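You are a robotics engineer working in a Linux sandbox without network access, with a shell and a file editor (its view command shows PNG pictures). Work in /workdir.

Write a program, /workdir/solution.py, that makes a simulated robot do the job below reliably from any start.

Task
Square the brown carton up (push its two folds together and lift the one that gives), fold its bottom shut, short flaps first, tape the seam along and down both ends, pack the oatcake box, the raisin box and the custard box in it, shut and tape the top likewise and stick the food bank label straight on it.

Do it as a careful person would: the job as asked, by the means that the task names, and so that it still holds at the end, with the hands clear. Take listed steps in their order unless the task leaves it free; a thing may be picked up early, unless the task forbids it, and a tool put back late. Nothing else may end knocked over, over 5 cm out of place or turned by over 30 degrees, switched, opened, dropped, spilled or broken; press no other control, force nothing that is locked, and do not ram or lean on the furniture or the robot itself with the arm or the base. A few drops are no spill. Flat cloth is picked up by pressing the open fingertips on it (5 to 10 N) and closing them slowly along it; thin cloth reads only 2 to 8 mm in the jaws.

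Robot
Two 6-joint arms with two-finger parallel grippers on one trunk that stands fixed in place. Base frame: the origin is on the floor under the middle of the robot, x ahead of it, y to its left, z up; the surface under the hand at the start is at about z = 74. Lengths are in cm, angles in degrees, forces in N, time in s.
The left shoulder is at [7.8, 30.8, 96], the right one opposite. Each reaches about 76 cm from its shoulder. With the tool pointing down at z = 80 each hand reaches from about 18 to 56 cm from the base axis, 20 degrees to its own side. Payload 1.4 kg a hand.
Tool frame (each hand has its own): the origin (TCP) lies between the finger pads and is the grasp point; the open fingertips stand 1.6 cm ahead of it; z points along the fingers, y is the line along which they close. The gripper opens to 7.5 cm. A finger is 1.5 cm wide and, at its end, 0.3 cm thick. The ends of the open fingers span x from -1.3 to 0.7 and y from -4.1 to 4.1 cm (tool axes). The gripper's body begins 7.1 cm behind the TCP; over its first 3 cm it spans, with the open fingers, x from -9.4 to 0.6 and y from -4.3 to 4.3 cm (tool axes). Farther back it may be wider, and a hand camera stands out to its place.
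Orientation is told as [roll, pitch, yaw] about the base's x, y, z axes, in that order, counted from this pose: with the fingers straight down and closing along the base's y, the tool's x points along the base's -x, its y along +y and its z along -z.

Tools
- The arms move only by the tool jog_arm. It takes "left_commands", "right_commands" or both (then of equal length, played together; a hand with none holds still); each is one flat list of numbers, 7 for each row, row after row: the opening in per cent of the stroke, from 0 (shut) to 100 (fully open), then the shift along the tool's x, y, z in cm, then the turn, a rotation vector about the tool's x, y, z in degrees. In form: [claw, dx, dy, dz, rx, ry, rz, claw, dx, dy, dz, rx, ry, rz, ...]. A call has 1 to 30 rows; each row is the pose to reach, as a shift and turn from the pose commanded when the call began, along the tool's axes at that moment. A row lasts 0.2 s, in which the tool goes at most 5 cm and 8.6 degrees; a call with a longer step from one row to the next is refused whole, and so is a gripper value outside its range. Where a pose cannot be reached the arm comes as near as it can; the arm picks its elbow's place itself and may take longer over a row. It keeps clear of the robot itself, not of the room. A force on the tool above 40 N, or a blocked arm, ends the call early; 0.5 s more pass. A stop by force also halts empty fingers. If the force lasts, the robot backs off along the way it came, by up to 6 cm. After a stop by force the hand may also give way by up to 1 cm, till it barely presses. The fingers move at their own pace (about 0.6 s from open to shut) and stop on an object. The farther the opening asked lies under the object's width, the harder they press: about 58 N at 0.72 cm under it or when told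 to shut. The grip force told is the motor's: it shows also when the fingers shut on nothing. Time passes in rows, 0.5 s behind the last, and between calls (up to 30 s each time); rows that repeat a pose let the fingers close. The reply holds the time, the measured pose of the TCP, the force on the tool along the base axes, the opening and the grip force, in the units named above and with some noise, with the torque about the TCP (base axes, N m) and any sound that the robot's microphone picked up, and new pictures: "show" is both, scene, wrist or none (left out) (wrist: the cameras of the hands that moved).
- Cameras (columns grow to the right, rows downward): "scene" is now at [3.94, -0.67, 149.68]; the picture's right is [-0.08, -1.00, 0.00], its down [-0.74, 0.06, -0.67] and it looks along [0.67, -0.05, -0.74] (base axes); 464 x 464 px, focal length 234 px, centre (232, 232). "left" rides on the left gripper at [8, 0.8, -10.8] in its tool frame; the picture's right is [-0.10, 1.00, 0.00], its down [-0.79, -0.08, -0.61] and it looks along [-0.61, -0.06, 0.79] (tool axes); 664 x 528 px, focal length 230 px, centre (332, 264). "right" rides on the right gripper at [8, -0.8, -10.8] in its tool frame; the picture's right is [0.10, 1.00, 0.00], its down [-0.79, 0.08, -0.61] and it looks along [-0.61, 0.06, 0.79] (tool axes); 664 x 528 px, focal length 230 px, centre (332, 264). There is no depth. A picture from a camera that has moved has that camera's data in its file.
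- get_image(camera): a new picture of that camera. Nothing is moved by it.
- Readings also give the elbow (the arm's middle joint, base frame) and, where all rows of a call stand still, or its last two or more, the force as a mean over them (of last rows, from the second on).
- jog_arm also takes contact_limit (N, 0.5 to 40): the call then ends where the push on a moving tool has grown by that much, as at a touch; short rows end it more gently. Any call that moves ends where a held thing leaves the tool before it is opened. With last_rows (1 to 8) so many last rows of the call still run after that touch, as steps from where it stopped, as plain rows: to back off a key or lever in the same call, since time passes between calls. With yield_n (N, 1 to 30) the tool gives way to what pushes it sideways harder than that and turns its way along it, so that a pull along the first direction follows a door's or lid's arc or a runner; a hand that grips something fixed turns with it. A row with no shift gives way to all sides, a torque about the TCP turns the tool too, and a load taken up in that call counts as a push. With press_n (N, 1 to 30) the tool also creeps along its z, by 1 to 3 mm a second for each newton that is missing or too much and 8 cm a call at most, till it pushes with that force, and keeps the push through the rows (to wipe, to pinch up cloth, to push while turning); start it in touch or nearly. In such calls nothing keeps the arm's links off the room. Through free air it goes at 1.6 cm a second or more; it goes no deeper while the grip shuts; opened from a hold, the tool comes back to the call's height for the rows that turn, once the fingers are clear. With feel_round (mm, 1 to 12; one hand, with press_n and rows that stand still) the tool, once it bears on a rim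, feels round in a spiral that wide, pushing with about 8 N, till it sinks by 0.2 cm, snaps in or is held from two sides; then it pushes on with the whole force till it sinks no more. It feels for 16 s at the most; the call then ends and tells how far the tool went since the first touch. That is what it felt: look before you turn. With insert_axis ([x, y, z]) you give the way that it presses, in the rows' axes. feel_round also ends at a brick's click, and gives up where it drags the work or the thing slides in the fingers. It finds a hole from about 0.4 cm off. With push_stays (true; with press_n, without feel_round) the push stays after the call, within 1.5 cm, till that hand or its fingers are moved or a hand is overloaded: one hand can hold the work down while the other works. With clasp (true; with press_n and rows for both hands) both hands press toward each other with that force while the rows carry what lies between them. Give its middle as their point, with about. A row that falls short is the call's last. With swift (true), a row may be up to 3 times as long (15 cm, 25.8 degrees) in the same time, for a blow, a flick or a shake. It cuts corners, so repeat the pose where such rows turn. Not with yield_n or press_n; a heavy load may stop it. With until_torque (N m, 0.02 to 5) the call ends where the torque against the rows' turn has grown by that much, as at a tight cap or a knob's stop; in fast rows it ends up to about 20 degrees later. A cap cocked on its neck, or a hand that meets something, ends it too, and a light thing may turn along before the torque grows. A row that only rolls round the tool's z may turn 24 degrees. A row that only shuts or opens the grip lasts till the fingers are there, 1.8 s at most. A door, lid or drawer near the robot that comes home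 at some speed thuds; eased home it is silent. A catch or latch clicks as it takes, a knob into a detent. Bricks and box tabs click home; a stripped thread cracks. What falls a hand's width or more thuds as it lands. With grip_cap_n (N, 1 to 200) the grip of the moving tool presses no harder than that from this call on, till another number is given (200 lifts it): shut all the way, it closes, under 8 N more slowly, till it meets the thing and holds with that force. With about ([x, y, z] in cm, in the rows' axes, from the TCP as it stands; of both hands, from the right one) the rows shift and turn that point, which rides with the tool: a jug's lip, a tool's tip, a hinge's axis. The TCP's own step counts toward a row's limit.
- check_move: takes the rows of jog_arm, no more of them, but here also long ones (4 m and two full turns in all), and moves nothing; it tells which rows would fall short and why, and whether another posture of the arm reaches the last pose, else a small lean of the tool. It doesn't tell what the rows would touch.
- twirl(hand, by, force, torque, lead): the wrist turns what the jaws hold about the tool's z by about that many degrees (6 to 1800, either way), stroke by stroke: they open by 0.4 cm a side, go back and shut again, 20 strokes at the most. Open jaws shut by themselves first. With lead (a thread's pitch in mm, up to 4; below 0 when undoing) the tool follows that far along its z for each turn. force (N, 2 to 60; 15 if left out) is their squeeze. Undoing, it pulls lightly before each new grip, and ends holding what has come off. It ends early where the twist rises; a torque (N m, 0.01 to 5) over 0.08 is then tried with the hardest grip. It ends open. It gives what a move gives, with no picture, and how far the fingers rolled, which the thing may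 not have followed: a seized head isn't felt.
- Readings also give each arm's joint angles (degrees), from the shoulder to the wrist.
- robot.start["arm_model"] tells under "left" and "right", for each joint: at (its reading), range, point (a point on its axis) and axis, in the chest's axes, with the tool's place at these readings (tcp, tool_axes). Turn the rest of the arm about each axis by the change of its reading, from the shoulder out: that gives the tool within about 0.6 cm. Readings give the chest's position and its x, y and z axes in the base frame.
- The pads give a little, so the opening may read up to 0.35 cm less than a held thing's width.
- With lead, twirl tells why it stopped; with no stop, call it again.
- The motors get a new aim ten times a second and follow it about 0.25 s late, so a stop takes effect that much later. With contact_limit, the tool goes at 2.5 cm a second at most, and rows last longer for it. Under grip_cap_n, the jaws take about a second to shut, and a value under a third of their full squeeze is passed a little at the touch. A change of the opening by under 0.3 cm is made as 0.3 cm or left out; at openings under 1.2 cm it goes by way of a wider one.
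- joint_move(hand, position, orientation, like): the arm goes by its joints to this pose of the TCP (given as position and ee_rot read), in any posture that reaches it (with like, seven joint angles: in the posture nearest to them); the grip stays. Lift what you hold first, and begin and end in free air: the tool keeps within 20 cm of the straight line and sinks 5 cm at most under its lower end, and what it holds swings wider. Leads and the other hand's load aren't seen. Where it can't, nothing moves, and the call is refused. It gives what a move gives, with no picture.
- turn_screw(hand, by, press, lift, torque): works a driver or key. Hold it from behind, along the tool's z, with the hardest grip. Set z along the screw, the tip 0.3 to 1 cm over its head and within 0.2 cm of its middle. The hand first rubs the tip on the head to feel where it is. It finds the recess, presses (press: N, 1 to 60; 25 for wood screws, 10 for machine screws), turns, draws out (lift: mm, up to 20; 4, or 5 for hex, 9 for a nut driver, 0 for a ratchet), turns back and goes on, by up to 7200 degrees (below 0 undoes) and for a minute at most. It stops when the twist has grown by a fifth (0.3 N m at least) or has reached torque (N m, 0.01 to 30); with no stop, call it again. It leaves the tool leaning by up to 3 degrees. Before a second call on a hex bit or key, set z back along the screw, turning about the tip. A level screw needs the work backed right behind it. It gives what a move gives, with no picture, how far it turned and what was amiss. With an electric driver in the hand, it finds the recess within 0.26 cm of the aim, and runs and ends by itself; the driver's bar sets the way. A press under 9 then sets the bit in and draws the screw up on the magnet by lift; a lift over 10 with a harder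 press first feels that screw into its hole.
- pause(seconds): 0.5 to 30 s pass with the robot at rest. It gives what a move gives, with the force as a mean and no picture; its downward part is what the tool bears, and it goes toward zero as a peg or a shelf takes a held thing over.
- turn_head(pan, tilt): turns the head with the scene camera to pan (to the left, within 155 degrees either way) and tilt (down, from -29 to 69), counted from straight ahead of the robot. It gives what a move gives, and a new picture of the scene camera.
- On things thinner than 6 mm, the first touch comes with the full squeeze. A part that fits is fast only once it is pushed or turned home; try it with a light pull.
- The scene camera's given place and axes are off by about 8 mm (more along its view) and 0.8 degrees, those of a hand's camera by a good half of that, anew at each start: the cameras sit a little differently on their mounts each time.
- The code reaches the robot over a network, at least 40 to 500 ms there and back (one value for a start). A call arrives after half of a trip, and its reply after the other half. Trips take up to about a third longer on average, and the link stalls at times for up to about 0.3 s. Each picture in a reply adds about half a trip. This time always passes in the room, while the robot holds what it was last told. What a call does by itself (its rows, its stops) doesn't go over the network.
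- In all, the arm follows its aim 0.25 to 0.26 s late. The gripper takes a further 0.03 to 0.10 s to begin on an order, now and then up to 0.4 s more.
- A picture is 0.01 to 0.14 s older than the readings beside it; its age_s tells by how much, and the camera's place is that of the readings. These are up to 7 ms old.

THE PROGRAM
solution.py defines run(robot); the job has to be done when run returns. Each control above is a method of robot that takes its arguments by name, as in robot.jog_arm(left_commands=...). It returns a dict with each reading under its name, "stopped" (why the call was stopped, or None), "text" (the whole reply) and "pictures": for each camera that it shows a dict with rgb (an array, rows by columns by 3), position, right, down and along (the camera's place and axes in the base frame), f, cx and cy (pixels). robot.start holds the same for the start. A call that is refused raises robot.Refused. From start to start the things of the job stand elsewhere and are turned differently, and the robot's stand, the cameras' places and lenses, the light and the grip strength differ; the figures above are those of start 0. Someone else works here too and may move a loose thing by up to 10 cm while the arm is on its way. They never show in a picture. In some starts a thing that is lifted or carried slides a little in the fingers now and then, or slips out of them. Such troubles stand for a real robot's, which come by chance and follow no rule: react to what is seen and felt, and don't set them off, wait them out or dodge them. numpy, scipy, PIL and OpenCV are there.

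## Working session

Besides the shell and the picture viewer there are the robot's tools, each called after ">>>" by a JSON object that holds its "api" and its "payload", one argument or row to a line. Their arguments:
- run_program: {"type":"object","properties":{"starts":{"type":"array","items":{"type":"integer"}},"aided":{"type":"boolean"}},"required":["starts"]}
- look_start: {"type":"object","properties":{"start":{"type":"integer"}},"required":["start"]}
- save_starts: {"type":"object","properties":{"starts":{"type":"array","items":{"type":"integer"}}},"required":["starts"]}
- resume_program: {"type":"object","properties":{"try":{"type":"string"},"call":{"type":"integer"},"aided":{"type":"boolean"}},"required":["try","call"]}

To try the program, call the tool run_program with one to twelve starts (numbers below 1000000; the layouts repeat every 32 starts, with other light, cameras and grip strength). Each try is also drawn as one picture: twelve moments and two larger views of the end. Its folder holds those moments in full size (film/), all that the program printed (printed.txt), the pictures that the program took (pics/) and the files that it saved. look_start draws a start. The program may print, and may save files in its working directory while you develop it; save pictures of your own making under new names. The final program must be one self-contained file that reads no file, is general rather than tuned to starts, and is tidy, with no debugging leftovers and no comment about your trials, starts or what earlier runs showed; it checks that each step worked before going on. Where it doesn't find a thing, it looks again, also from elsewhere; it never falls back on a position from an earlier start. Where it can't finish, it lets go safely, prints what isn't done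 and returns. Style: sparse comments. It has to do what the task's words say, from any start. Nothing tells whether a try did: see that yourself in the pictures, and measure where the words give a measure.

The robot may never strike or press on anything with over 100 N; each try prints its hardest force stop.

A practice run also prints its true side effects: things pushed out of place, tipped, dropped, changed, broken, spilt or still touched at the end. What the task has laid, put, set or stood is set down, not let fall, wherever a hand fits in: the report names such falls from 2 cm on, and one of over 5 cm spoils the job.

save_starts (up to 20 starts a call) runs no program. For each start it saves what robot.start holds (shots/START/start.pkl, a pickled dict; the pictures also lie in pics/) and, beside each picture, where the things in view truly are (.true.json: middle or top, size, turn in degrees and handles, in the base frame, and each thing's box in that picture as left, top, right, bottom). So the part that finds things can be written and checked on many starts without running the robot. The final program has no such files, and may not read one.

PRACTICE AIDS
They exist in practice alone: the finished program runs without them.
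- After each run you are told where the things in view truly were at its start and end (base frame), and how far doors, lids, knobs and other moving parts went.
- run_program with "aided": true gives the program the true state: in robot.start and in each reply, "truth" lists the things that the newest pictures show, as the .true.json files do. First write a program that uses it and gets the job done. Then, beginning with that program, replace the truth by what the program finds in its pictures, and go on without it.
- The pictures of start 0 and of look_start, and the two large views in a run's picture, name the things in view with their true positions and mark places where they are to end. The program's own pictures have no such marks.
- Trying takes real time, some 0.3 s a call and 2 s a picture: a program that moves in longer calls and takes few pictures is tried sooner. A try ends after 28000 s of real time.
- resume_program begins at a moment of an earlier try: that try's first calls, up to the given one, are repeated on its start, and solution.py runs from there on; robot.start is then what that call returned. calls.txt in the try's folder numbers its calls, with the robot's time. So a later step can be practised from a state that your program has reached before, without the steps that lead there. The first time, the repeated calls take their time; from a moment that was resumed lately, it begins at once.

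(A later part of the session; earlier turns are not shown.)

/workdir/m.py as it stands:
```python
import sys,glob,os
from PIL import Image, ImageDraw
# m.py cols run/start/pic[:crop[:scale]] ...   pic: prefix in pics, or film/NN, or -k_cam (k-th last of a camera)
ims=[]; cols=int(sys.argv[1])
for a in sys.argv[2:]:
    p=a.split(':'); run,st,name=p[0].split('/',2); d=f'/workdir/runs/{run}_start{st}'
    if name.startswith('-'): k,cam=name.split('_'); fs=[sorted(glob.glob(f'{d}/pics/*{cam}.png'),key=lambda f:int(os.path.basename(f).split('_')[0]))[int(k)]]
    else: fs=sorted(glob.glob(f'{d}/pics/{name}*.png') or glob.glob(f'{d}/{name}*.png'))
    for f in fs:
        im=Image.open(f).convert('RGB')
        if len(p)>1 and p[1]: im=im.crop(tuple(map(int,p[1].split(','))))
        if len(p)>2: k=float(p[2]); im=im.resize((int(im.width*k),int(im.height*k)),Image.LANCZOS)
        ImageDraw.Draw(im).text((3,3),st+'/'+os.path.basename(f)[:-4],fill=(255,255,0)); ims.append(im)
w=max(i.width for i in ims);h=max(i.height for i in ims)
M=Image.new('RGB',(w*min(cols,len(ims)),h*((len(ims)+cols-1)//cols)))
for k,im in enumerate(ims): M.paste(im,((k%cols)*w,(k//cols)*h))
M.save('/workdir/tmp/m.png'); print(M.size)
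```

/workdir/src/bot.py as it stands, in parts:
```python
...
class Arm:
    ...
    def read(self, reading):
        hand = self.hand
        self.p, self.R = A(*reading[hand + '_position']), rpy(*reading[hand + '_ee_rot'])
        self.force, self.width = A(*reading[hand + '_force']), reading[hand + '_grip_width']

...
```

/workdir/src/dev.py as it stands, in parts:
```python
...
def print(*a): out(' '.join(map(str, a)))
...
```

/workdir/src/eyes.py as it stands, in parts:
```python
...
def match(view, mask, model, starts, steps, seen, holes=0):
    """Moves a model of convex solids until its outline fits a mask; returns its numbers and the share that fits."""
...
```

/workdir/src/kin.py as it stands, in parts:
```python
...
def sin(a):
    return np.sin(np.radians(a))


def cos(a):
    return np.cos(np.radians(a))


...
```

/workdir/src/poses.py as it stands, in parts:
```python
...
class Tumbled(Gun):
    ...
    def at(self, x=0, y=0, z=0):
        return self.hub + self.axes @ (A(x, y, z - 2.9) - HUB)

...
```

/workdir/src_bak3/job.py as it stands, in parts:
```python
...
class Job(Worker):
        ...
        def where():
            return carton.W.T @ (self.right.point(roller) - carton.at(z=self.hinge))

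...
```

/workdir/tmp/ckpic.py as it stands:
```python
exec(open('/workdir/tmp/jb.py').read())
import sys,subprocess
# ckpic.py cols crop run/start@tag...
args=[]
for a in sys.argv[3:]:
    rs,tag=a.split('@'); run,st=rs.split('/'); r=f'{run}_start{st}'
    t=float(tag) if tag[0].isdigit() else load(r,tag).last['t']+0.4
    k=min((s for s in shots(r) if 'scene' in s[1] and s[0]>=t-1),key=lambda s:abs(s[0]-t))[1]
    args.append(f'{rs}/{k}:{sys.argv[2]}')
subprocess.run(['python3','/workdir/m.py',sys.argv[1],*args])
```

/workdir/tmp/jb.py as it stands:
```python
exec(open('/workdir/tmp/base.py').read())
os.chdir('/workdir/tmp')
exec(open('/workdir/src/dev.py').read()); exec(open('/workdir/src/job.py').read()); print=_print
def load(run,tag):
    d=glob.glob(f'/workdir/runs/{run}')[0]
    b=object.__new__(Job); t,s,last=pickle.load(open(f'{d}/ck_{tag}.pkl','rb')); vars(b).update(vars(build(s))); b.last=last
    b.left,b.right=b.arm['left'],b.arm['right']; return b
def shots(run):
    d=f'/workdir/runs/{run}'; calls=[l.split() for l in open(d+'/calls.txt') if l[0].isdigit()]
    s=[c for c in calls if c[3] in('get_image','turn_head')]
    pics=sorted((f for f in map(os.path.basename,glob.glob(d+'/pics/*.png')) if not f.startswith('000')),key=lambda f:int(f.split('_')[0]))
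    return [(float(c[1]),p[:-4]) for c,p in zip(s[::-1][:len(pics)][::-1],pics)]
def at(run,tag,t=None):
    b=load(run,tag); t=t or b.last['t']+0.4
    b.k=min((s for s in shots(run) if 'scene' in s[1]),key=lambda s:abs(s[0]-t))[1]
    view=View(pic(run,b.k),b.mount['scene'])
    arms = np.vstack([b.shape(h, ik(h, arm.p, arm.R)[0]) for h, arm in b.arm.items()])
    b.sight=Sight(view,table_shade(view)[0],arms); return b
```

```bash
cd /workdir; sed -n 400,472p src/eyes.py; sed -n 1,20p src/poses.py; sed -n 147,172p src/poses.py
```

```text
        return angles[np.argmin([*(light[1:] > 0.7 * light[0]), False])]

    def tape(self, points, bare):
        """Which points look browner than the bare card does."""
        return self.share('warmth', points) > max(np.median(self.share('warmth', bare)), 0.08) * 1.24

    def taped(self, carton, height, side):
        """The share of one half of the seam that has tape on both its sides."""
        def strip(*xs):
            return [[carton.at(x, side * y, height) for x in xs] for y in np.arange(0.3, 10.1, 0.5)]

        return np.all([self.tape(strip(0.8 * s, 1.1 * s, 1.4 * s), strip(-5.5, 5.5)).any(1) for s in (1, -1)], 0).mean()

    def tape_down(self, carton, hinge):
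        """How far the tape reaches down the right end wall."""
        def strip(*xs):
            return [[carton.at(x, -LONG, hinge + z) for x in xs] for z in np.arange(1, -6, -0.2)]

        return (self.tape(strip(*np.arange(-6, 6, 0.2)), strip(-5.5, 5.5)[15:]).sum(1) * 0.2 > 3).sum() * 0.2

    def along_seam(self, carton, hinge):
        """A view from the carton's left end, set right by the carton's own edges."""
        def crossing(pixels):
            card = sample(self.mask['card'], pixels)
            inner, outer = (cv2.blur(np.float32(v), (7, 1)) for v in (card, (1 - card) * sample(self.seen, pixels)))
            step = inner[:, :-8] * outer[:, 8:]
            return (step - np.abs(np.arange(-36, 37)) / 150).argmax(1) + 4, step.max(1) > 0.6

        ways = carton.W.T
        edges = [(carton.at(s * WIDE, y, hinge + 0.1), ways[0] * s, ways[1]) for y in np.arange(-6, 11, 0.5) for s in (1, -1)]
        edges += [(carton.at(s * WIDE, LONG, hinge - z), ways[0] * s, ways[2]) for z in np.arange(0.5, 9, 0.4) for s in (1, -1)]
        edges += [(carton.at(s * x, -LONG, hinge + 0.2), ways[2], ways[0]) for x in np.arange(4, 7.1, 0.3) for s in (1, -1)]
        return View(self.view.picture, fit_mount(self.view.picture, edges, crossing, (3.5, 3, 2, 2), A(4, 4, 4, 20, 20, 20)))

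    def roller(self, carton, hinge, y):
        """The middle of the roller as it hangs beyond the carton's right end, from the tape that runs round it."""
        view, xs, zs = self.along_seam(carton, hinge), np.arange(-8, 8, 0.15), np.arange(-1, 8, 0.15)
        warmth = sample(self.mask['warmth'], view.pixels([[carton.at(x, y + 0.7, hinge + z) for z in zs] for x in xs]))
        end = np.pad(np.ones((32, 10), np.float32), ((6, 6), (4, 0)))
        score = cv2.matchTemplate(np.float32(warmth), end / end.sum() - (1 - end) / (1 - end).sum(), cv2.TM_CCORR)
        i, k = np.unravel_index(score.argmax(), score.shape)
        if score.max() < 0.04:
            return None
        return carton.at(xs[i + 21] - self.seam(view, carton, hinge, y + 0.7), y, hinge + zs[k + 4] + 0.7)

    def seam(self, view, carton, hinge, beyond):
        """How far aside the dark line of the seam heads, by the time it is beyond the right end."""
        xs = np.arange(-2.6, 2.7, 0.1)
        lines = [[carton.at(x * (LONG - y) / (LONG - beyond), y, hinge + 0.2) for y in np.arange(-10, -3.9, 0.25)] for x in xs]
        light = sample(self.mask['light'], view.pixels(lines)).mean(1)
        dip = 1 - light[6:-6] / np.minimum(light[:-12], light[12:])
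        return xs[dip.argmax() + 6] * (dip.max() > 0.06)

    def label_end(self, guess, side):
        """The free end of the held label, against the card below it; the hand is on the given side."""
        xs, ys = np.arange(-6, 6, 0.15), np.arange(-4, 4, 0.15)
        paper = 1 - self.share('card', [[guess.at(x, side * y) for y in ys] for x in xs])
        k = np.argmax(paper.sum(0) * 0.15 > 4.5)
        run = paper[:, k + 2:k + 6].mean(1) if 0 < k < len(ys) - 9 else xs * 0
        if not 6 < run.sum() * 0.15 < 9.5:
            return None
        middle = xs @ run / run.sum() - 0.5
        rows = np.abs(xs - middle) < 3.1
        slope, y = np.polyfit(xs[rows] - middle, side * (ys[k + 8] - paper[rows, :k + 8].sum(1) * 0.15), 1)
        return Block(guess.at(middle, y), guess.yaw + heading((1, slope)), LABEL)

    def stuck_label(self, carton, place):
        def model(x, y, yaw):
            return [Block((x, y, place.foot[2]), yaw, (LABEL[1], LABEL[0], 0)).corners()]

        top = self.area(Block(place.foot, place.yaw, (2 * WIDE - 1, 2 * LONG - 1.6, 0)).corners())
        (x, y, yaw), fit = match(self.view, 1 - self.mask['card'], model, [(*place.foot[:2], place.yaw)], (0.6, 0.6, 4), top)
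        return Block((x, y, place.foot[2]), yaw, LABEL) if fit > 0.65 else None


# ---------------------------------------------------------------- the things, and the hands' poses on them

TABLE = 74.0
LONG, WIDE, WALL, FLAP = 11.2, 7.7, 10.1, 7.5
FLAT, TUBE, LYING = A(25.2, 37.4, 1.3), A(25.2, 22.8, 15.8), A(17.9, 22.8, 15.8)
UPTURNED, UPRIGHT = 17.7, 10.6
LONG_STEPS = 12, 18, 24, 30, 36, 43, 50, 58, 66, 74, 82, 90
BOXES = {'oatcake box': A(13, 5.6, 4), 'raisin box': A(10, 5.4, 3.6), 'custard box': A(11, 5.5, 4.2)}
LABEL, FEEDER = A(11.4, 7.6, 7.5), A(11.8, 12, 7.5)
HOLDS = {'oatcake box': (-1, -10), 'raisin box': (0, -10), 'custard box': (-2.2, 0)}
GUN_GRIP = frame(A(cos(60), 0, -sin(60)), A(1, 0, 1))
HEAD = {'pan': 0, 'tilt': 69}
LOOKOUT = {hand: Aim((30, 36 * s, 106), lean(-35 * s, 22), TCP, grip=100) for hand, s in SIDE.items()}
HANDLE, HUB, ROLLER = A(2.3, 0, -0.8), A(12.8, 2.7, 0), A(23.4, -3.4, 0)
GUN_BALLS = np.array([[-4, 0, 0, 2.2], [0, 0, 0, 2.2], [4, 0, 0, 2.2], [*HUB, 5.6], [18, -1, 0, 3.5], [*ROLLER, 2]])


class Gun(Block):
def hold_aim(carton, hinge, z, f=0, brace=0):
    return Aim(carton.at(0, 8.3, hinge + z), carton.W @ lean(-90, 34), f=carton.W @ A(0, -brace, -f), grip=100)


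def swivel_aim(gun, turn, up=0, grip=None):
    return eased('right', Aim(gun.at(2, 0, 2.9 + up), gun.W @ lean(turn, 0), TCP, grip=grip))


def fallen_aim(gun, turn):
    """The jaws from above, over the roll of a gun on its edge or the handle of one on its side."""
    return eased('right', Aim(gun.hub + Z * 3.8 if gun.lie[0] == 90 else gun.at(2.2, 0, 2.3), gun.W @ lean(turn, 0), TCP, grip=100))


def gun_aim(gun, up=0, grip=100):
    return Aim(gun.at(*HANDLE) + Z * (2.9 + up), gun.W @ GUN_GRIP, TCP, grip=grip)


def roller_aim(carton, hinge, roller, y, z, fy=0, fz=0):
    R = np.column_stack([-Z, -Y, -X]) @ GUN_GRIP
    return Aim(carton.at(0, y, hinge + z), carton.W @ R, roller, carton.W @ A(0, fy, fz), 0)


def inspect_aim(carton, hinge):
    return eased('right', Aim(carton.at(0, -LONG - 11, hinge + 3), carton.W @ lean(90, 55), TCP, grip=100))
```

```bash
cd /workdir; for s in 12 23 24 5; do echo "--- $s"; grep -E "roller t|taped t|does not cover|reach" runs/142_start$s/full.txt | cut -c1-200; done; echo; for s in 19 27 6 16 28; do echo "--- $s"; grep -E "roller t|taped t|does not cover|reach" runs/142_start$s/full.txt | cut -c1-110; done
```

```text
--- 12
[roller t357] [-1.4 0.1 -1.7] true [36.5 -18.6  2.2] 87 walls [[39.1, 9.7]] [38.6 -1.5] Le[0.3 0.1 0.2] Re[-0.  0. -0.2] bbf=81 lbf=97 lw=88 rbf=97
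  ! t401 right hand out of reach, approached as far as the arm can: row 1 (row 1: the arm can't take that pose from this posture; short by 0.0 cm and 3.0 degrees)
[taped t419] 0.25 6.00 rbf=97
tape_end: the tape does not cover the seam and the end
[roller t453] [-1.4 0.1 -1.6] true [36.8 -18.5  2.4] 88 walls [[38.9, 9.7]] [38.5 -1.5] Le[-0.6 0.6 -0. ] Re[-0. -0.1 -0. ] ftf=2 lbf=97 lw=88 rbf=97
  ! t496 right hand out of reach, approached as far as the arm can: row 1 (row 1: the arm can't take that pose from this posture; short by 0.0 cm and 3.0 degrees)
[taped t514] 0.45 6.00 rbf=97
tape_end: the tape does not cover the seam and the end
[roller t549] [0.3 -0. -1.6] true [37.9 -18.9  2.5] 91 walls [[39.0, 9.7]] [38.5 -1.5] Le[-0.7 0.6 -0. ] Re[0. 0. 0.1] lbf=97 lw=88 rbf=97
  ! t592 right hand out of reach, approached as far as the arm can: row 1 (row 1: the arm can't take that pose from this posture; short by 0.0 cm and 3.0 degrees)
[taped t610] 1.00 6.00 rbf=97
[roller t706] [-1.2 -0. -1.8] true [39.6 -18.1  2.5] 88 walls [[37.8, 9.9], [39.3, -12.5]] [38.6 -1.3] Le[-0.2 0.2 0.2] Re[0. -0.1 0.1] lbf=97 lw=88 rbf=97
[roller t877] [0.4 -0.1 -2.2] true [40.7 -18.3  2.1] 90 walls [[37.5, 9.9]] [38.6 -1.1] Le[-0.2 0.2 0.2] Re[-0.1 0.1 0.1] btf=2 lbf=97 rbf=97
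[taped t935] 1.00 5.80 lbf=97 lw=88
[roller t1239] [-0.7 0.1 -1.6] true [36.7 -19.7  2.1] 89 walls [[39.6, 8.7]] [38.7 -2.5] Le[0.3 -0.1 -0.1] Re[-0.1 -0. -0. ] btf=81 rbf=92 rtf=92
[taped t1301] 1.00 5.40 lw=88
[roller t1400] [-0.7 -0.2 -1.6] true [42.2 -18.2  2.5] 89 walls [[40.9, -12.4]] [39.6 -1.2] Le[-0.2 0.4 -0.1] Re[-0.  0.1 0.2] btf=89 rtf=92
[taped t1461] 1.00 5.40 
--- 23
[roller t497] [-2.6 0.2 -1.2] true [35.6 -18.  2.8] 85 walls [] [38.1 -1.1] Le[-0.1 0.2 0.3] Re[-0.2 -0.1 -0.3] fbf=82 lbf=97 rbf=98
  ! t540 right hand out of reach, approached as far as the arm can: row 1 (row 1: the arm can't take that pose from this posture; short by 0.0 cm and 3.0 degrees)
[taped t558] 0.00 6.00 lw=87 rbf=98
tape_end: the tape does not cover the seam and the end
[roller t593] [-2.8 0. -1.4] true [36.3 -17.8  3. ] 86 walls [[38.1, 10.1]] [38. -1.] Le[-0.1 0.1 0.3] Re[0. 0. 0.1] btf=3 fbf=82 lbf=97 lw=87 rbf=98
[taped t652] 0.00 6.20 lw=87 rbf=98
tape_end: the tape does not cover the seam and the end
[roller t688] [-2.9 -0.1 -1.6] true [36.3 -17.5  3.2] 86 walls [[37.8, 10.2], [38.0, -12.2]] [37.9 -1. ] Le[-0.5 0.  0.4] Re[0.3 0.1 0.3] btf=2 fbf=80 lbf=97 lw=87 rbf=98
  ! t730 right hand out of reach, approached as far as the arm can: row 1 (row 1: the arm can't take that pose from this posture; short by 0.0 cm and 4.0 degrees)
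[taped t748] 0.00 6.00 lw=87 rbf=98
tape_end: the tape does not cover the seam and the end
[roller t802] [-1.5 0. -1.8] true [39.8 -17.4  2.4] 89 walls [[40.8, 10.6]] [40.9 -0.6] Le[-0.5 -0.  0.3] Re[0. -0. -0.1] btf=2 fbf=81 lbf=97 lw=87 rbf=97
--- 24
[roller t360] [-1.8 0.1 -1.1] true [34.3 -17.5  2.9] 86 walls [[38.7, 10.8]] [37.9 -0.3] Le[0.1 -0.1 -0.1] Re[-0.1 0.1 -0.1] lbf=96 lw=88 rbf=98
[taped t418] 1.00 6.00 lw=88 rbf=98
[roller t531] [-2.4 -0. -1.3] true [37.5 -17.6  2.7] 85 walls [[39.1, 10.3], [39.5, -12.0]] [39.3 -0.9] Le[0.2 0.5 0. ] Re[-0.2 -0. -0.2] ftf=2 lbf=96 lw=88 rbf=98
  ! t572 right hand out of reach, approached as far as the arm can: row 1 (row 1: the arm can't take that pose from this posture; short by 0.0 cm and 3.0 degrees)
[taped t590] 0.25 6.00 lbf=96 lw=88
tape_end: the tape does not cover the seam and the end
[roller t622] [-2.7 0. -1.3] true [37.8 -17.8  3. ] 86 walls [[39.4, 10.3]] [39.6 -0.9] Le[0.4 0.1 0. ] Re[-0. -0.  0.1] ftf=3 lbf=96 rbf=98
[taped t681] 0.85 6.00 lbf=96 lw=88
tape_end: the tape does not cover the seam and the end
[roller t712] [-2. -0.1 -1.5] true [38.1 -17.6  2.7] 87 walls [[39.5, 10.3]] [39.8 -0.9] Le[0.1 0.2 -0. ] Re[-0.  0.1 -0. ] btf=-2 ftf=4 lbf=96 rbf=98
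  ! t752 right hand out of reach, approached as far as the arm can: row 1 (row 1: the arm can't take that pose from this posture; short by 0.0 cm and 3.0 degrees)
[taped t770] 1.00 6.00 lbf=96 lw=88
[roller t1064] [-1.8 0.2 -0.8] true [37.2 -18.8  3. ] 86 walls [[39.6, 9.5], [38.9, -12.9]] [39.2 -1.7] Le[0.2 0.2 -0.3] Re[-0. -0.2 -0.1] lw=88 rtf=96
[taped t1122] 1.00 6.40 lw=88
[roller t1216] [-1.7 0. -1. ] true [39.2 -18.1  2.9] 86 walls [[40.6, -12.2]] [40.9 -1.1] Le[-0.2 0.3 -0.2] Re[-0. 0. -0.] rtf=96
[taped t1273] 1.00 6.40 
--- 5
[roller t370] [3.1 -0.2 1.1] true [39.4 -15.4  5.8] 98 walls [[38.3, 10.6], [37.1, -11.8]] [37.7 -0.6] Le[0.2 0.2 -0.1] Re[-0. -0.  0.1] bbf=88 ftf=2 lbf=94 lw=89 rbf=92
[taped t422] 1.00 6.00 
[roller t519] [3.4 -0.1 1. ] true [41.1 -15.9  5.7] 98 walls [[38.0, -12.0]] [38.3 -0.8] Le[-0.2 0.2 0. ] Re[-0. -0.  0.1] bbf=88 btf=2 lbf=94
[taped t572] 1.00 5.60 
[roller t988] [3.6 -0.3 1.4] true [42.2 -15.4  5.6] 98 walls [[41.4, 10.9]] [40.4 -0.2] Le[0.1 0.1 -0.3] Re[-0.  0. -0.1] bbf=89 btf=88 rtf=95
[taped t1039] 0.65 5.60 
tape_end: the tape does not cover the seam and the end
[roller t1073] [3. -0.3 1.5] true [41.7 -15.3  5.5] 98 walls [[41.6, 10.9]] [40.6 -0.2] Le[-0.6 0.6 -0.4] Re[-0.  0.1 0. ] btf=89 rtf=95
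[taped t1126] 1.00 5.60 
[roller t1220] [3.3 0.3 1.7] true [46. -15.4  6. ] 98 walls [[41.4, -11.9]] [40.1 -0.8] Le[-0.3 0.3 -0.3] Re[-0.1 0.1 -0. ] btf=89 rtf=95
[taped t1275] 1.00 6.20 

--- 19
[roller t346] [0.  0.2 -0.4] true [37.3 -15.7  3.8] 92 walls [[38.8, 12.0]] [38.4 0.9] Le[0.1 -0.  0.1] Re[-0.
[taped t408] 1.00 6.00 
[roller t506] [0.1 -0.1 -0.4] true [37.6 -17.4  4. ] 91 walls [[38.3, 10.2], [37.7, -12.2]] [38. -1.1] Le[-0.3
[taped t567] 1.00 6.00 
[roller t884] [-0.5 0.1 -0. ] true [38.2 -17.2  4. ] 91 walls [[38.2, 10.4], [38.3, -12.0]] [38.2 -0.8] Le[0.1
[taped t944] 1.00 5.80 
[roller t1071] [0.2 0.1 0. ] true [39. -17.5  3.6] 91 walls [[39.0, -12.3]] [39. -1.1] Le[0.3 0.1 -0.1] Re[-0.
[taped t1135] 1.00 5.80 
--- 27
[roller t329] [0.6 -0.1 -0.3] true [36.5 -13.6  4. ] 93 walls [[39.7, 11.9]] [38.4 0.9] Le[0.2 -0. -0. ] Re[0.
[taped t380] 1.00 5.60 lw=88
[roller t477] [0.2 -0.1 -0.4] true [38.9 -15.  4.4] 93 walls [[38.4, -12.2]] [38.4 -1. ] Le[-0.1 0.1 0. ] Re[0
[taped t531] 1.00 5.80 lw=88
[roller t847] [0.9 0. -0.1] true [40.5 -15.6  4.1] 93 walls [[40.2, 10.2], [39.5, -12.1]] [39.9 -1. ] Le[0.2 0
[taped t903] 1.00 5.40 
[roller t1016] [0.5 0. 0.1] true [39.9 -15.5  4.2] 92 walls [[38.8, -12.3]] [38.9 -1.1] Le[-0.2 0.2 -0.2] Re[0
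[taped t1071] 1.00 5.40 
--- 6
[roller t325] [-1.8 0. -1.2] true [38.3 -16.1  3.5] 87 walls [[40.9, 10.7]] [40.6 -0.5] Le[-0.3 0.5 0. ] Re[-0
[taped t384] 1.00 6.00 lw=87
[roller t507] [-2.2 -0.1 -0.8] true [38.4 -16.6  3.8] 88 walls [[39.4, 10.4], [40.2, -11.9]] [39.9 -0.8] Le[0.
[taped t564] 1.00 6.00 lw=87
[roller t879] [-1.4 0.3 -1. ] true [38. -17.2  3.2] 87 walls [[39.6, 10.2], [39.4, -12.2]] [39.5 -1. ] Le[-0.3
[taped t940] 1.00 6.40 
[roller t1037] [-1.5 0.1 -0.4] true [37.8 -17.  3.6] 87 walls [[38.6, -12.0]] [38.4 -0.8] Le[-0.2 0.  0.1] Re[
[taped t1095] 1.00 6.20 
--- 16
[roller t356] [-1.7 -0.2 -1.1] true [41.4 -17.2  3.3] 88 walls [[41.3, 11.1]] [41.8 0. ] Le[0.5 0.1 0.1] Re[-0
[taped t417] 1.00 6.00 
[roller t515] [-1.7 -0.1 -1.3] true [41.3 -17.9  2.9] 88 walls [[41.5, 10.2], [42.4, -12.2]] [42. -1.] Le[0. 0
[taped t574] 1.00 6.00 lw=88
[roller t964] [-2.2 -0. -0.8] true [42. -18.8  3.1] 87 walls [[42.5, 9.6]] [42.9 -1.5] Le[0.  0.1 -0.1] Re[0. 
[taped t1022] 1.00 6.40 
[roller t1156] [-1.9 -0.1 -0.9] true [41.1 -18.  3. ] 88 walls [[42.1, -12.2]] [41.9 -1. ] Le[-0.3 0.1 -0.1] R
[taped t1215] 1.00 6.40 
--- 28
[roller t327] [1.5 -0.1 1.3] true [39.9 -15.1  6. ] 96 walls [] [38.7 -0.8] Le[0.5 0.5 0.1] Re[0.  0.1 -0.1] b
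[taped t383] 1.00 6.00 lw=88
[roller t476] [0.7 -0.  1.3] true [39.5 -15.  6.1] 96 walls [[38.5, -11.9]] [38.5 -0.8] Le[-0.1 0.3 0.2] Re[0.
[taped t531] 1.00 5.80 
[roller t893] [3.5 -0.1 1.6] true [41.5 -15.6  5.9] 100 walls [[39.5, 10.5]] [38.9 -0.6] Le[0.1 -0.1 -0.2] Re[
[taped t947] 1.00 6.00 
[roller t1046] [2.1 0.4 2. ] true [42.1 -15.5  6. ] 96 walls [[39.3, -11.9]] [38.5 -0.8] Le[-0.2 0.2 -0.1] Re[
[taped t1100] 1.00 6.20 
```

```bash
cd /workdir; python3 tmp/ckpic.py 4 180,150,300,250:3.2 142/12@419 142/12@514 142/23@558 142/23@652 142/24@590 142/24@681 142/5@1039 142/24@418; sed -n '/roller t497/,/taped t558/p' runs/142_start23/full.txt | cut -c1-175 | grep -v survey
```

```text
(1536, 640)
[roller t497] [-2.6 0.2 -1.2] true [35.6 -18.  2.8] 85 walls [] [38.1 -1.1] Le[-0.1 0.2 0.3] Re[-0.2 -0.1 -0.3] fbf=82 lbf=97 rbf=98
[roll t504] -13.20 -6.50 0 0 [0. -13.  -6.6] true [38.4 -15.1 -6.4] 86 walls [[38.3, 10.1]] [38.1 -1.1] Le[-0.1 0.2 0.3] Re[0.1 0.2 -0.1] btf=2 fbf=82 lbf=97 lw=87 rbf=98
[roll t505] -12.40 -6.50 0 0 [0. -12.3 -6.6] true [38.6 -14.4 -6.5] 86 walls [[38.3, 10.1]] [38.1 -1.1] Le[-0.1 0.2 0.3] Re[0.  0.1 -0.1] btf=2 fbf=82 lbf=97 lw=87 rbf=98
[roll t506] -11.60 -6.50 0 0 [0.1 -11.5 -6.5] true [38.6 -13.9 -6.4] 86 walls [[38.3, 10.1]] [38.1 -1.1] Le[-0.1 0.2 0.3] Re[0.1 0.1 -0. ] btf=2 fbf=82 lbf=97 lw=87 rbf=98
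[roll t507] -10.80 -6.50 0 0 [0.2 -11.4 -6.6] true [38.7 -13.7 -6.5] 86 walls [[38.3, 10.1]] [38.1 -1.1] Le[-0.1 0.2 0.3] Re[0.1 -0.6 -0.1] btf=2 fbf=82 lbf=97 lw=87 rbf=98
[roll t509] -10.00 -6.50 0 0 [0.2 -11.3 -6.8] true [38.7 -13.8 -6.6] 86 walls [[38.3, 10.1]] [38.1 -1.1] Le[-0.1 0.2 0.3] Re[0.1 -1.3 -0.3] btf=2 fbf=82 lbf=97 lw=87 rbf=98
[roll t510] -11.30 -6.50 6.50 0 [0.4 -10.5 -6.4] true [38.8 -13.7 -6.6] 86 walls [[38.3, 10.1]] [38.1 -1.1] Le[-0.1 -0.1 0.4] Re[0.4 0.8 0.1] btf=3 fbf=82 lbf=97 lw=87 rbf=98
[roll t511] -10.50 -6.50 6.50 0 [0.4 -10.3 -6.5] true [38.6 -13.8 -6.6] 87 walls [[38.3, 10.1]] [38.1 -1.1] Le[-0.1 -0.1 0.4] Re[0.4 0.2 0. ] btf=3 fbf=82 lbf=97 lw=87 rbf=98
  ! t513 heard: rip
[roll t513] -10.50 -1 6.50 0 [0.4 -10.3 -1.1] true [38.7 -13.7 -1.2] 87 walls [[38.3, 10.1]] [38.1 -1.1] Le[-0.1 -0.  0.4] Re[0.5 0.2 -0.1] btf=3 fbf=82 lbf=97 lw=87 rbf=98
[roll t514] -11.30 -0.20 2.50 0 [0.6 -10.7 -0.1] true [39.1 -13.6 -0.2] 87 walls [[38.4, 10.1]] [38.2 -1. ] Le[-0.  0.2 0.4] Re[0.6 0.6 0.1] btf=3 fbf=82 lbf=97 lw=87 rbf=98
[roll t515] -11.30 0.40 2.50 0 [0.9 -9.7 1.4] true [39.7 -12.5  1.4] 88 walls [[38.4, 10.1]] [38.2 -1.1] Le[-0.  0.1 0.4] Re[1. 1.6 1. ] btf=3 fbf=82 lbf=97 lw=87 rbf=98
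[roll t516] -11.30 1.00 2.50 0 [1.4 -9.  2.2] true [40. -11.7  2.1] 89 walls [[38.4, 10.1]] [38.2 -1.1] Le[-0.  0.1 0.4] Re[1.4 2.3 1.2] btf=3 fbf=82 lbf=97 lw=87 rbf=98
[roll t518] -8.50 1.30 0 -2 [1.2 -7.6 2. ] true [40.2 -10.4  2. ] 89 walls [[38.4, 10.1]] [38.2 -1.1] Le[-0.2 0.1 0.3] Re[1.2 0.9 0.7] btf=3 fbf=83 lbf=97 lw=87 rbf=98
[roll t519] -8.70 1.30 0 -7.50 [1.1 -8.  1.4] true [39.9 -10.7  1.6] 89 walls [[38.3, 10.1]] [38.1 -1.1] Le[-0.1 0.2 0.3] Re[1.2 0.7 0.1] btf=3 fbf=85 lbf=97 lw=88 rbf=98
[roll t520] -8.90 1.30 0 -7.50 [1.2 -8.3 1.3] true [40.3 -10.9  1.5] 89 walls [[38.3, 10.1]] [38.1 -1.1] Le[-0.1 0.2 0.3] Re[1.3 0.6 0. ] btf=3 fbf=83 lbf=97 lw=88 rbf=98
  ! t524 heard: snap
[roll t524] 3.10 1.50 0.90 -7.50 [0.6 2.8 1.1] true [40.2 -0.5 1.4] 89 walls [[38.3, 10.1]] [38.1 -1.1] Le[-0.1 0.1 0.3] Re[0.6 -0.3 -0.4] btf=3 fbf=82 lbf=97 lw=88 rbf=98
[gundown t534] red[54.1, -54.3, 84.5] y25 t2 [47.9 -59.8 84.7] 2.17 Le[-0.1 0.1 0.3] Re[0.1 -0.5 0.6] btf=3 fbf=82 lbf=97 lw=88 rbf=98
  ! t540 right hand out of reach, approached as far as the arm can: row 1 (row 1: the arm can't take that pose from this posture; short by 0.0 cm and 3.0 degrees)
[align t557] right [0.3 -0.4 1.4] [-0.1 -3.5 -1.5] lw=87 rbf=98
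[align t558] right [-0.1 -0.1 0.1] [-0.1 -0.4 -0.7] lw=87 rbf=98
[carton t558] [37.5 -0.8] -0.10 h18.0 a-0 fit0.99 lw=87 rbf=98
[taped t558] 0.00 6.00 lw=87 rbf=98
```

View /workdir/tmp/m.png

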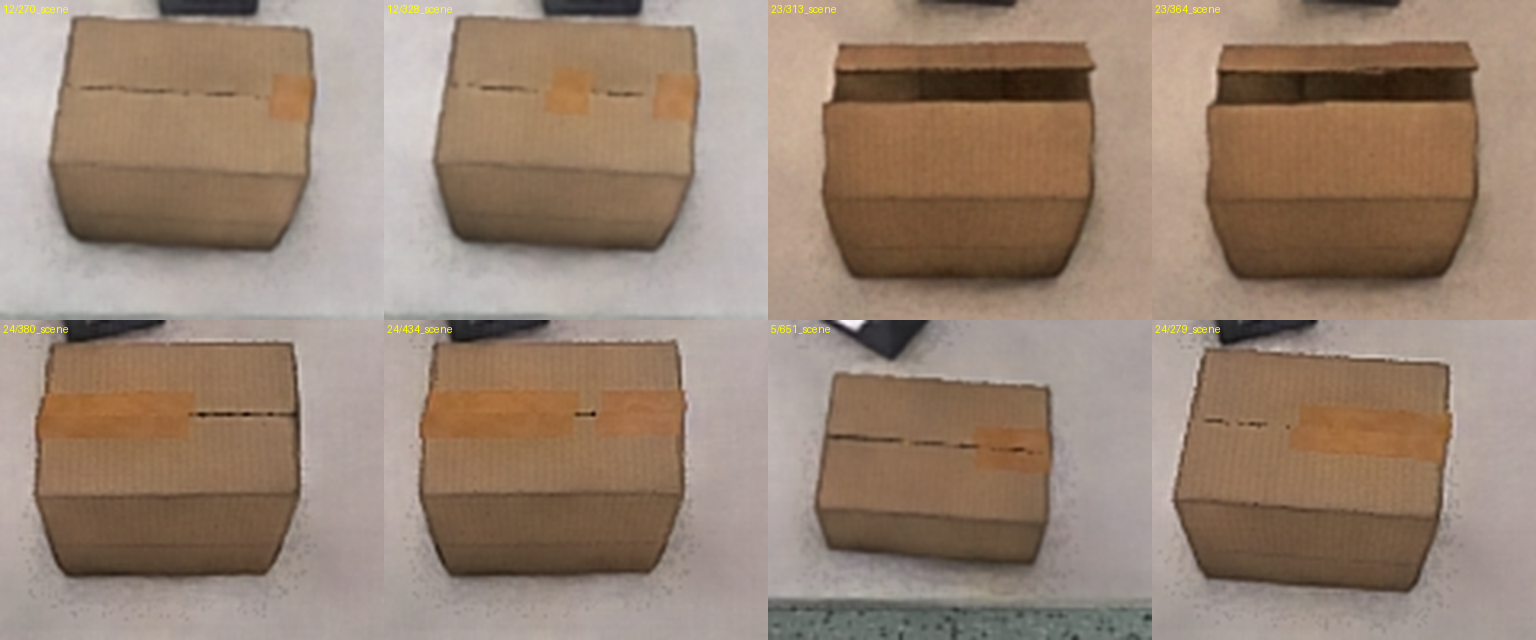

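```bash
cd /workdir; cat > tmp/drift.py <<'E'
import re,sys,glob,numpy as np
np.set_printoptions(precision=1,suppress=True,linewidth=220,sign=' ',floatmode='fixed')
num=r'-?\d+\.?\d*'
def vec(s): return np.array([float(x) for x in re.findall(num,s)])
rows=[]
for f in sorted(sum((glob.glob(f'/workdir/runs/{r}_start*/full.txt') for r in sys.argv[1:]),[])):
    yaw=0; cur=None
    for l in open(f):
        m=re.match(r'\[carton t\d+\] \[(.*?)\] (\S+)',l)
        if m: yaw=float(m[2])
        if l.startswith('[roller'):
            cur=dict(f=f.split('/')[-2],t=l.split()[1][:-1],yaw=yaw,r=[],off=vec(l.split(']')[1]),rips=0)
        m=re.match(r'\[roll t\d+\] (\S+) (\S+) (\S+) (\S+) \[(.*?)\] true \[(.*?)\] (\d+) walls (\[.*?\]\]|\[\]) \[(.*?)\]',l)
        if m and cur:
            y,z,fy,fz=map(float,m.groups()[:4]); at=vec(m[5]); tr=vec(m[6]); c=vec(m[9])
            a=np.radians(cur['yaw']); d=tr[:2]-c; tx=d[0]*np.cos(a)+d[1]*np.sin(a)-0.134*cur['yaw']
            cur['r'].append((fy,fz,at[0],tx,int(m[7])))
        if l.startswith('[taped') and cur and cur['r']:
            r=np.array(cur['r']); 
            try: sel=[0,np.where(r[:,0]==6.5)[0][-1],np.where(r[:,1]==-2)[0][0],np.where(r[:,0]==0.9)[0][0]-1,len(r)-1]
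            except IndexError: continue
            print(f"{cur['f']:12s}{cur['t']:6s} yaw{cur['yaw']:5.1f} off{cur['off'][0]:5.1f} read",r[sel,2],'true',r[sel,3],'t-r',r[sel,3]-r[sel,2],r[sel,4].astype(int)[[0,3]],l.split()[2])
            rows.append(np.r_[r[sel,2],r[sel,3],cur['off'][0]]); cur=None
R=np.array(rows); np.set_printoptions(precision=2); print(len(R),R.mean(0),R.std(0)); D=R[:,5:10]-R[:,:5]; print(D.mean(0),D.std(0)); print(np.polyfit(R[:,-1],D[:,3],1),np.polyfit(R[:,-1],D[:,4],1))
E
python3 tmp/drift.py 142; ls runs | grep -E '^1[23]' | cut -d_ -f1 | uniq -c | awk '$1>5'
```

```text
142_start12 t357   yaw -3.7 off -1.4 read [-0.1  0.2  0.9 -0.0 -0.1] true [ 0.8  1.1  2.5  1.6  2.1] t-r [ 0.9  0.9  1.6  1.6  2.2] [ 88  89] 0.25
142_start12 t453   yaw -2.7 off -1.4 read [-0.3  0.0  0.3  0.0 -0.3] true [ 0.5  0.8  1.6  1.2  1.5] t-r [ 0.8  0.8  1.3  1.2  1.8] [ 88  89] 0.45
142_start12 t549   yaw -3.4 off  0.3 read [ 0.0  0.1  0.2  0.1 -0.2] true [ 0.9  0.7  1.3  1.3  1.3] t-r [ 0.9  0.6  1.1  1.2  1.5] [ 92  92] 1.00
142_start12 t877   yaw  4.6 off  0.4 read [-0.0  0.3 -0.0 -0.1 -0.5] true [-0.2 -0.0  0.1  0.1  0.2] t-r [-0.2 -0.3  0.1  0.2  0.7] [ 90  91] 1.00
142_start12 t1239  yaw -3.4 off -0.7 read [-0.0  0.3  0.9  0.2 -0.2] true [ 0.4  0.7  1.9  1.1  1.4] t-r [ 0.4  0.4  1.0  0.9  1.6] [ 89  90] 1.00
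142_start12 t1400  yaw  7.1 off -0.7 read [-0.2  0.2  0.3  0.1 -0.3] true [ 0.1  0.7  1.1  0.9  1.3] t-r [ 0.3  0.5  0.8  0.8  1.6] [ 88  90] 1.00
142_start16 t356   yaw  1.9 off -1.7 read [-0.1  0.0  0.1 -0.1 -0.1] true [ 0.5  0.5  0.8  0.8  1.2] t-r [ 0.6  0.5  0.7  0.9  1.3] [ 88  89] 1.00
142_start16 t515   yaw  1.4 off -1.7 read [ 0.2  0.1  0.2  0.1  0.0] true [ 0.8  0.7  1.0  1.0  1.2] t-r [ 0.6  0.6  0.8  0.9  1.2] [ 89  90] 1.00
142_start16 t964   yaw  1.9 off -2.2 read [ 0.0  0.3  0.4  0.2 -0.2] true [ 0.4  0.8  1.0  1.2  1.0] t-r [ 0.4  0.5  0.6  1.0  1.2] [ 87  88] 1.00
142_start16 t1156  yaw  1.5 off -1.9 read [ 0.2  0.2  0.3  0.3 -0.0] true [ 0.6  0.7  1.2  1.2  0.9] t-r [ 0.4  0.5  0.9  0.9  0.9] [ 88  89] 1.00
142_start18 t349   yaw -6.0 off  1.4 read [-0.1 -0.1  0.7 -0.1 -0.4] true [ 0.3  0.6  1.1  0.3 -0.0] t-r [ 0.4  0.7  0.4  0.4  0.4] [ 96  96] 1.00
142_start18 t559   yaw -0.8 off  0.3 read [ 0.1 -0.1  0.4  0.4 -0.2] true [ 0.6  0.2  0.6  0.7  0.4] t-r [ 0.5  0.3  0.2  0.3  0.6] [ 93  93] 1.00
142_start19 t346   yaw -3.0 off  0.0 read [ 0.1 -0.0  0.2 -0.1 -0.1] true [ 0.3  0.4  1.0  0.8  0.7] t-r [ 0.2  0.4  0.8  0.9  0.8] [ 93  92] 1.00
142_start19 t506   yaw -1.5 off  0.1 read [ 0.2  0.1 -0.1 -0.0 -0.2] true [ 0.6  0.2  0.4  0.1  0.2] t-r [ 0.4  0.1  0.5  0.1  0.4] [ 91  91] 1.00
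142_start19 t884   yaw  0.7 off -0.5 read [ 0.1 -0.1  0.5  0.0 -0.1] true [ 0.3  0.2  0.8  0.4  0.3] t-r [ 0.2  0.3  0.3  0.4  0.4] [ 91  92] 1.00
142_start19 t1071  yaw  0.0 off  0.2 read [-0.0 -0.1  0.1  0.0 -0.4] true [ 0.0  0.1  0.4  0.4  0.0] t-r [ 0.0  0.2  0.3  0.4  0.4] [ 92  92] 1.00
142_start23 t497   yaw -1.9 off -2.6 read [ 0.0  0.4  1.2  1.2  0.6] true [ 1.0  1.3  2.6  2.8  2.3] t-r [ 1.0  0.9  1.4  1.6  1.7] [ 86  89] 0.00
142_start23 t593   yaw -0.4 off -2.8 read [ 0.1  0.3  1.1  1.0  0.4] true [ 1.5  1.3  2.6  2.6  2.5] t-r [ 1.4  1.0  1.5  1.6  2.1] [ 87  89] 0.00
142_start23 t688   yaw -0.4 off -2.9 read [-0.0  0.3  1.0  0.8  0.2] true [ 1.1  1.4  2.6  2.4  2.3] t-r [ 1.1  1.1  1.6  1.6  2.1] [ 86  88] 0.00
142_start24 t360   yaw -4.9 off -1.8 read [ 0.0  0.1  0.2  0.2 -0.1] true [ 0.8  0.7  1.1  1.3  1.4] t-r [ 0.8  0.6  0.9  1.1  1.5] [ 86  88] 1.00
142_start24 t531   yaw  0.4 off -2.4 read [ 0.1  0.0  0.4  0.4  0.0] true [ 1.5  1.4  2.0  2.0  2.3] t-r [ 1.4  1.4  1.6  1.6  2.3] [ 88  89] 0.25
142_start24 t622   yaw  0.0 off -2.7 read [ 0.3  0.5  0.3  0.4 -0.1] true [ 1.4  1.6  1.8  1.9  1.7] t-r [ 1.1  1.1  1.5  1.5  1.8] [ 86  88] 0.85
142_start24 t712   yaw  0.0 off -2.0 read [ 0.1  0.1  0.3  0.3 -0.2] true [ 0.6  0.5  1.1  1.1  1.2] t-r [ 0.5  0.4  0.8  0.8  1.4] [ 87  89] 1.00
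142_start24 t1064  yaw -1.5 off -1.8 read [-0.2  0.2  0.1  0.0 -0.2] true [ 0.3  0.9  1.0  1.0  1.3] t-r [ 0.5  0.7  0.9  1.0  1.5] [ 86  88] 1.00
142_start24 t1216  yaw -0.4 off -1.7 read [ 0.1  0.1  0.2  0.2 -0.3] true [ 0.3  0.2  0.8  0.7  0.7] t-r [ 0.2  0.1  0.6  0.5  1.0] [ 86  87] 1.00
142_start27 t329   yaw -6.8 off  0.6 read [ 0.1 -0.1  0.2  0.2 -0.0] true [ 0.0  0.1  0.3  0.4  0.1] t-r [-0.1  0.2  0.1  0.2  0.1] [ 93  93] 1.00
142_start27 t477   yaw -0.8 off  0.2 read [ 0.1 -0.2  0.2  0.2 -0.1] true [ 0.7  0.3  0.8  0.8  0.4] t-r [ 0.6  0.5  0.6  0.6  0.5] [ 93  94] 1.00
142_start27 t847   yaw -0.8 off  0.9 read [-0.2 -0.2 -0.1 -0.1 -0.0] true [-0.4 -0.3 -0.2  0.0 -0.2] t-r [-0.2 -0.1 -0.1  0.1 -0.2] [ 93  93] 1.00
142_start27 t1016  yaw  1.1 off  0.5 read [-0.0 -0.1  0.1 -0.0 -0.0] true [-0.1 -0.3  0.2  0.2  0.0] t-r [-0.1 -0.2  0.1  0.2  0.0] [ 92  93] 1.00
142_start28 t327   yaw -0.4 off  1.5 read [-0.2 -0.4 -0.3 -0.3  0.2] true [-0.6 -0.5 -0.6 -0.5 -0.6] t-r [-0.4 -0.1 -0.3 -0.2 -0.8] [ 96  95] 1.00
142_start28 t476   yaw -0.4 off  0.7 read [ 0.0 -0.5  0.5  0.5 -0.2] true [ 0.3  0.0  0.6  0.4 -0.5] t-r [ 0.3  0.5  0.1 -0.1 -0.3] [ 95  96] 1.00
142_start28 t893   yaw -1.5 off  3.5 read [-0.1 -0.5  0.1  0.1 -0.2] true [-0.7 -0.7 -0.8 -0.9 -1.5] t-r [-0.6 -0.2 -0.9 -1.0 -1.3] [ 100  100] 1.00
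142_start28 t1046  yaw  5.3 off  2.1 read [-0.3 -0.8  0.3  0.2 -0.1] true [-0.6 -1.0  0.1 -0.2 -1.0] t-r [-0.3 -0.2 -0.2 -0.4 -0.9] [ 96  97] 1.00
142_start3  t511   yaw  1.9 off  0.6 read [-0.0 -0.3  0.7  0.2  0.1] true [ 0.6  0.3  1.4  0.8  0.5] t-r [ 0.6  0.6  0.7  0.6  0.4] [ 94  94] 1.00
142_start3  t679   yaw  2.6 off  1.2 read [-0.1 -0.4  0.3  0.2 -0.1] true [ 0.8  0.5  1.1  1.0  0.5] t-r [ 0.9  0.9  0.8  0.8  0.6] [ 94  94] 1.00
142_start3  t2540  yaw -4.5 off  1.0 read [ 0.0 -0.3  0.5 -0.2 -0.2] true [ 0.2 -0.1  0.8 -0.2 -0.0] t-r [ 0.2  0.2  0.3  0.0  0.2] [ 93  93] 1.00
142_start3  t2710  yaw  3.8 off  0.7 read [-0.3 -0.3  0.4  0.4 -0.0] true [-0.1  0.2  0.8  0.7  0.3] t-r [ 0.2  0.5  0.4  0.3  0.3] [ 93  94] 1.00
142_start5  t370   yaw -2.9 off  3.1 read [-0.2 -0.6  0.1  0.1 -0.1] true [-0.5 -0.4 -0.3 -0.3 -0.9] t-r [-0.3  0.2 -0.4 -0.4 -0.8] [ 97  97] 1.00
142_start5  t519   yaw -1.9 off  3.4 read [-0.1 -0.5  0.1  0.2 -0.2] true [-0.0 -0.1 -0.2 -0.1 -1.2] t-r [ 0.1  0.4 -0.3 -0.3 -1.0] [ 97  98] 1.00
142_start5  t988   yaw -4.9 off  3.6 read [-0.3 -0.7  0.7  0.0 -0.1] true [-0.7 -0.7 -0.8 -1.4 -1.9] t-r [-0.4  0.0 -1.5 -1.4 -1.8] [ 97  95] 0.65
142_start5  t1073  yaw -4.9 off  3.0 read [-0.2 -0.6  0.3  0.3 -0.2] true [-0.3 -0.4  0.0 -0.2 -1.0] t-r [-0.1  0.2 -0.3 -0.5 -0.8] [ 98  98] 1.00
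142_start5  t1220  yaw  6.4 off  3.3 read [-0.4 -0.9  0.3  0.1  0.1] true [-0.5 -0.7  0.0 -0.0 -0.4] t-r [-0.1  0.2 -0.3 -0.1 -0.5] [ 97  98] 1.00
142_start6  t325   yaw -1.9 off -1.8 read [ 0.0 -0.0  0.3 -0.3  0.1] true [ 0.6  0.5  0.8  0.2  0.8] t-r [ 0.6  0.5  0.5  0.5  0.7] [ 87  87] 1.00
142_start6  t507   yaw  0.0 off -2.2 read [ 0.0  0.2  0.3  0.3  0.1] true [ 1.0  1.0  1.3  1.3  1.5] t-r [ 1.0  0.8  1.0  1.0  1.4] [ 88  89] 1.00
142_start6  t879   yaw  0.0 off -1.4 read [-0.1  0.1  0.6 -0.5 -0.1] true [-0.1  0.1  0.7 -0.3  0.6] t-r [-0.0  0.0  0.1  0.2  0.7] [ 87  87] 1.00
142_start6  t1037  yaw  2.2 off -1.5 read [-0.2  0.1  0.1  0.0  0.0] true [-0.1  0.0  0.4  0.6  0.7] t-r [ 0.1 -0.1  0.3  0.6  0.7] [ 87  88] 1.00
46 [-0.04 -0.08  0.35  0.15 -0.09  0.33  0.34  0.84  0.69  0.55 -0.16] [ 0.15  0.33  0.31  0.30  0.19  0.56  0.61  0.83  0.85  1.04  1.87]
[ 0.37  0.42  0.50  0.53  0.64] [ 0.48  0.38  0.66  0.68  0.99]
[-0.32  0.48] [-0.48  0.57]
     12 127
```

```bash
cd /workdir; cat tmp/seam.py; python3 - <<'E'
exec(open('/workdir/tmp/jb.py').read())
b=load('142_start23','long1')
print([ (t['name'],list(t)) for t in b.last['truth'] if 'tape' in t['name'] or 'gun' in t['name']])
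print([t for t in b.last['truth'] if 'gun' in t['name']])
for r,t in (('142_start23',497),('142_start24',531),('142_start5',988),('142_start27',329)):
    print(r,[s for s in shots(r) if abs(s[0]-t)<2])
E
```

```text
exec(open('/workdir/tmp/jb.py').read())
import sys
from PIL import Image
def cases(run):
    L=open(f'/workdir/runs/{run}/full.txt').read().split('\n'); car=None; hinge=UPTURNED; S=shots(run)
    for l in L:
        if l.startswith('== upright') or l.startswith('[pack'): hinge=UPRIGHT
        m=re.match(r'\[carton t\d+\] \[\s*(\S+)\s+(\S+?)\s*\] (\S+) h(\S+)',l)
        if m: car=Block((float(m[1]),float(m[2]),TABLE),float(m[3]),(15.8,22.8,10)); hinge=UPRIGHT if m[4] in ("15.1","10.9") else UPTURNED if m[4] in ("22.2","18.0") else hinge
        m=re.match(r'\[roller t(\d+)\] (.*) true \[(.*?)\] \d+ walls (.*?\]\]|\[\]) \[(.*?)\]',l)
        if m:
            k=min((s for s in S if 'left' in s[1]),key=lambda s:abs(s[0]-int(m[1])))
            if abs(k[0]-int(m[1]))<3: yield k[1],car,hinge,A(*map(float,m[3].split())),A(*map(float,m[5].split())),eval(m[4])
def sight_of(run,k):
    b=load(run,sorted(glob.glob(f'/workdir/runs/{run}/ck_*'))[0].split('ck_')[1][:-4]); P=pic(run,k)
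    s=Sight(View(P,b.mount['left']),b.white['left']); V=View(P)
    Rc=np.column_stack([[-0.10,1,0],[-0.79,-0.08,-0.61],[-0.61,-0.06,0.79]]); R=V.R@Rot.from_matrix(Rc).as_matrix().T; p=V.p-R@A(8,0.8,-10.8)
    wedge = s.area([p+R@A(0.7, q * (3.75 + y), z) for q in (1, -1) for y, z in ((1, 2.4), (6, -6), (6, -13))])
    s.seen = 1 - cv2.dilate(cv2.medianBlur(fingers(s.shade), 15), KERNEL) * wedge
    return s
def draw(s,car,hinge):
    im=np.uint8(s.view.rgb).copy()
    for V,c in ((View(s.view.picture),(255,0,0)),(s.along_seam(car,hinge),(0,255,0))):
        for a,b in [((q*WIDE,-LONG,0),(q*WIDE,LONG,0)) for q in (1,-1)]+[((q*WIDE,LONG,-9),(q*WIDE,LONG,0)) for q in (1,-1)]+[((-WIDE,q*LONG,0),(WIDE,q*LONG,0)) for q in (1,-1)]+[((0,-LONG-4.3,0),(0,-LONG-4.3,7))]:
            cv2.line(im,*[tuple(map(int,V.pixels(car.at(*v)+Z*hinge))) for v in (a,b)],c,1)
    return im
if __name__=='__main__':
    ims=[]
    for a in sys.argv[1:]:
        run,i=a.split(':'); k,car,hinge,*_=list(cases(run))[int(i)]; ims.append(draw(sight_of(run,k),car,hinge))
    Image.fromarray(np.hstack(ims)).save('/workdir/tmp/m.png')
[]
[]
142_start23 [(497.4, '279_left')]
142_start24 [(530.7, '344_left')]
142_start5 [(988.3, '625_left')]
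142_start27 [(328.8, '217_left')]
```

```bash
cd /workdir; python3 tmp/seam.py 142_start23:0 142_start5:2; python3 - <<'E'
exec(open('/workdir/tmp/jb.py').read())
for tag in ('begin','tape1','upend'):
  b=load('142_start24',tag)
  print([t for t in b.last['truth'] if 'gun' in t['name']])
E
```

```text
[{'name': 'red tape gun', 'centre': [48.8, -49.0, 76.9], 'size': [30.7, 12.5, 5.8], 'yaw': 20.0, 'tilt': 0, 'foot_top_z': [74.0, 79.8], 'handles': [[40.6, -53.9, 76.9]]}]
[{'name': 'red tape gun', 'centre': [48.4, -49.4, 76.9], 'size': [30.7, 12.5, 5.8], 'yaw': 31.0, 'tilt': 0, 'foot_top_z': [74.0, 79.8], 'handles': [[41.2, -55.6, 76.9]]}]
[{'name': 'red tape gun', 'centre': [48.8, -49.0, 76.9], 'size': [30.7, 12.5, 5.8], 'yaw': 20.0, 'tilt': 0, 'foot_top_z': [74.0, 79.8], 'handles': [[40.6, -53.9, 76.9]]}]
```

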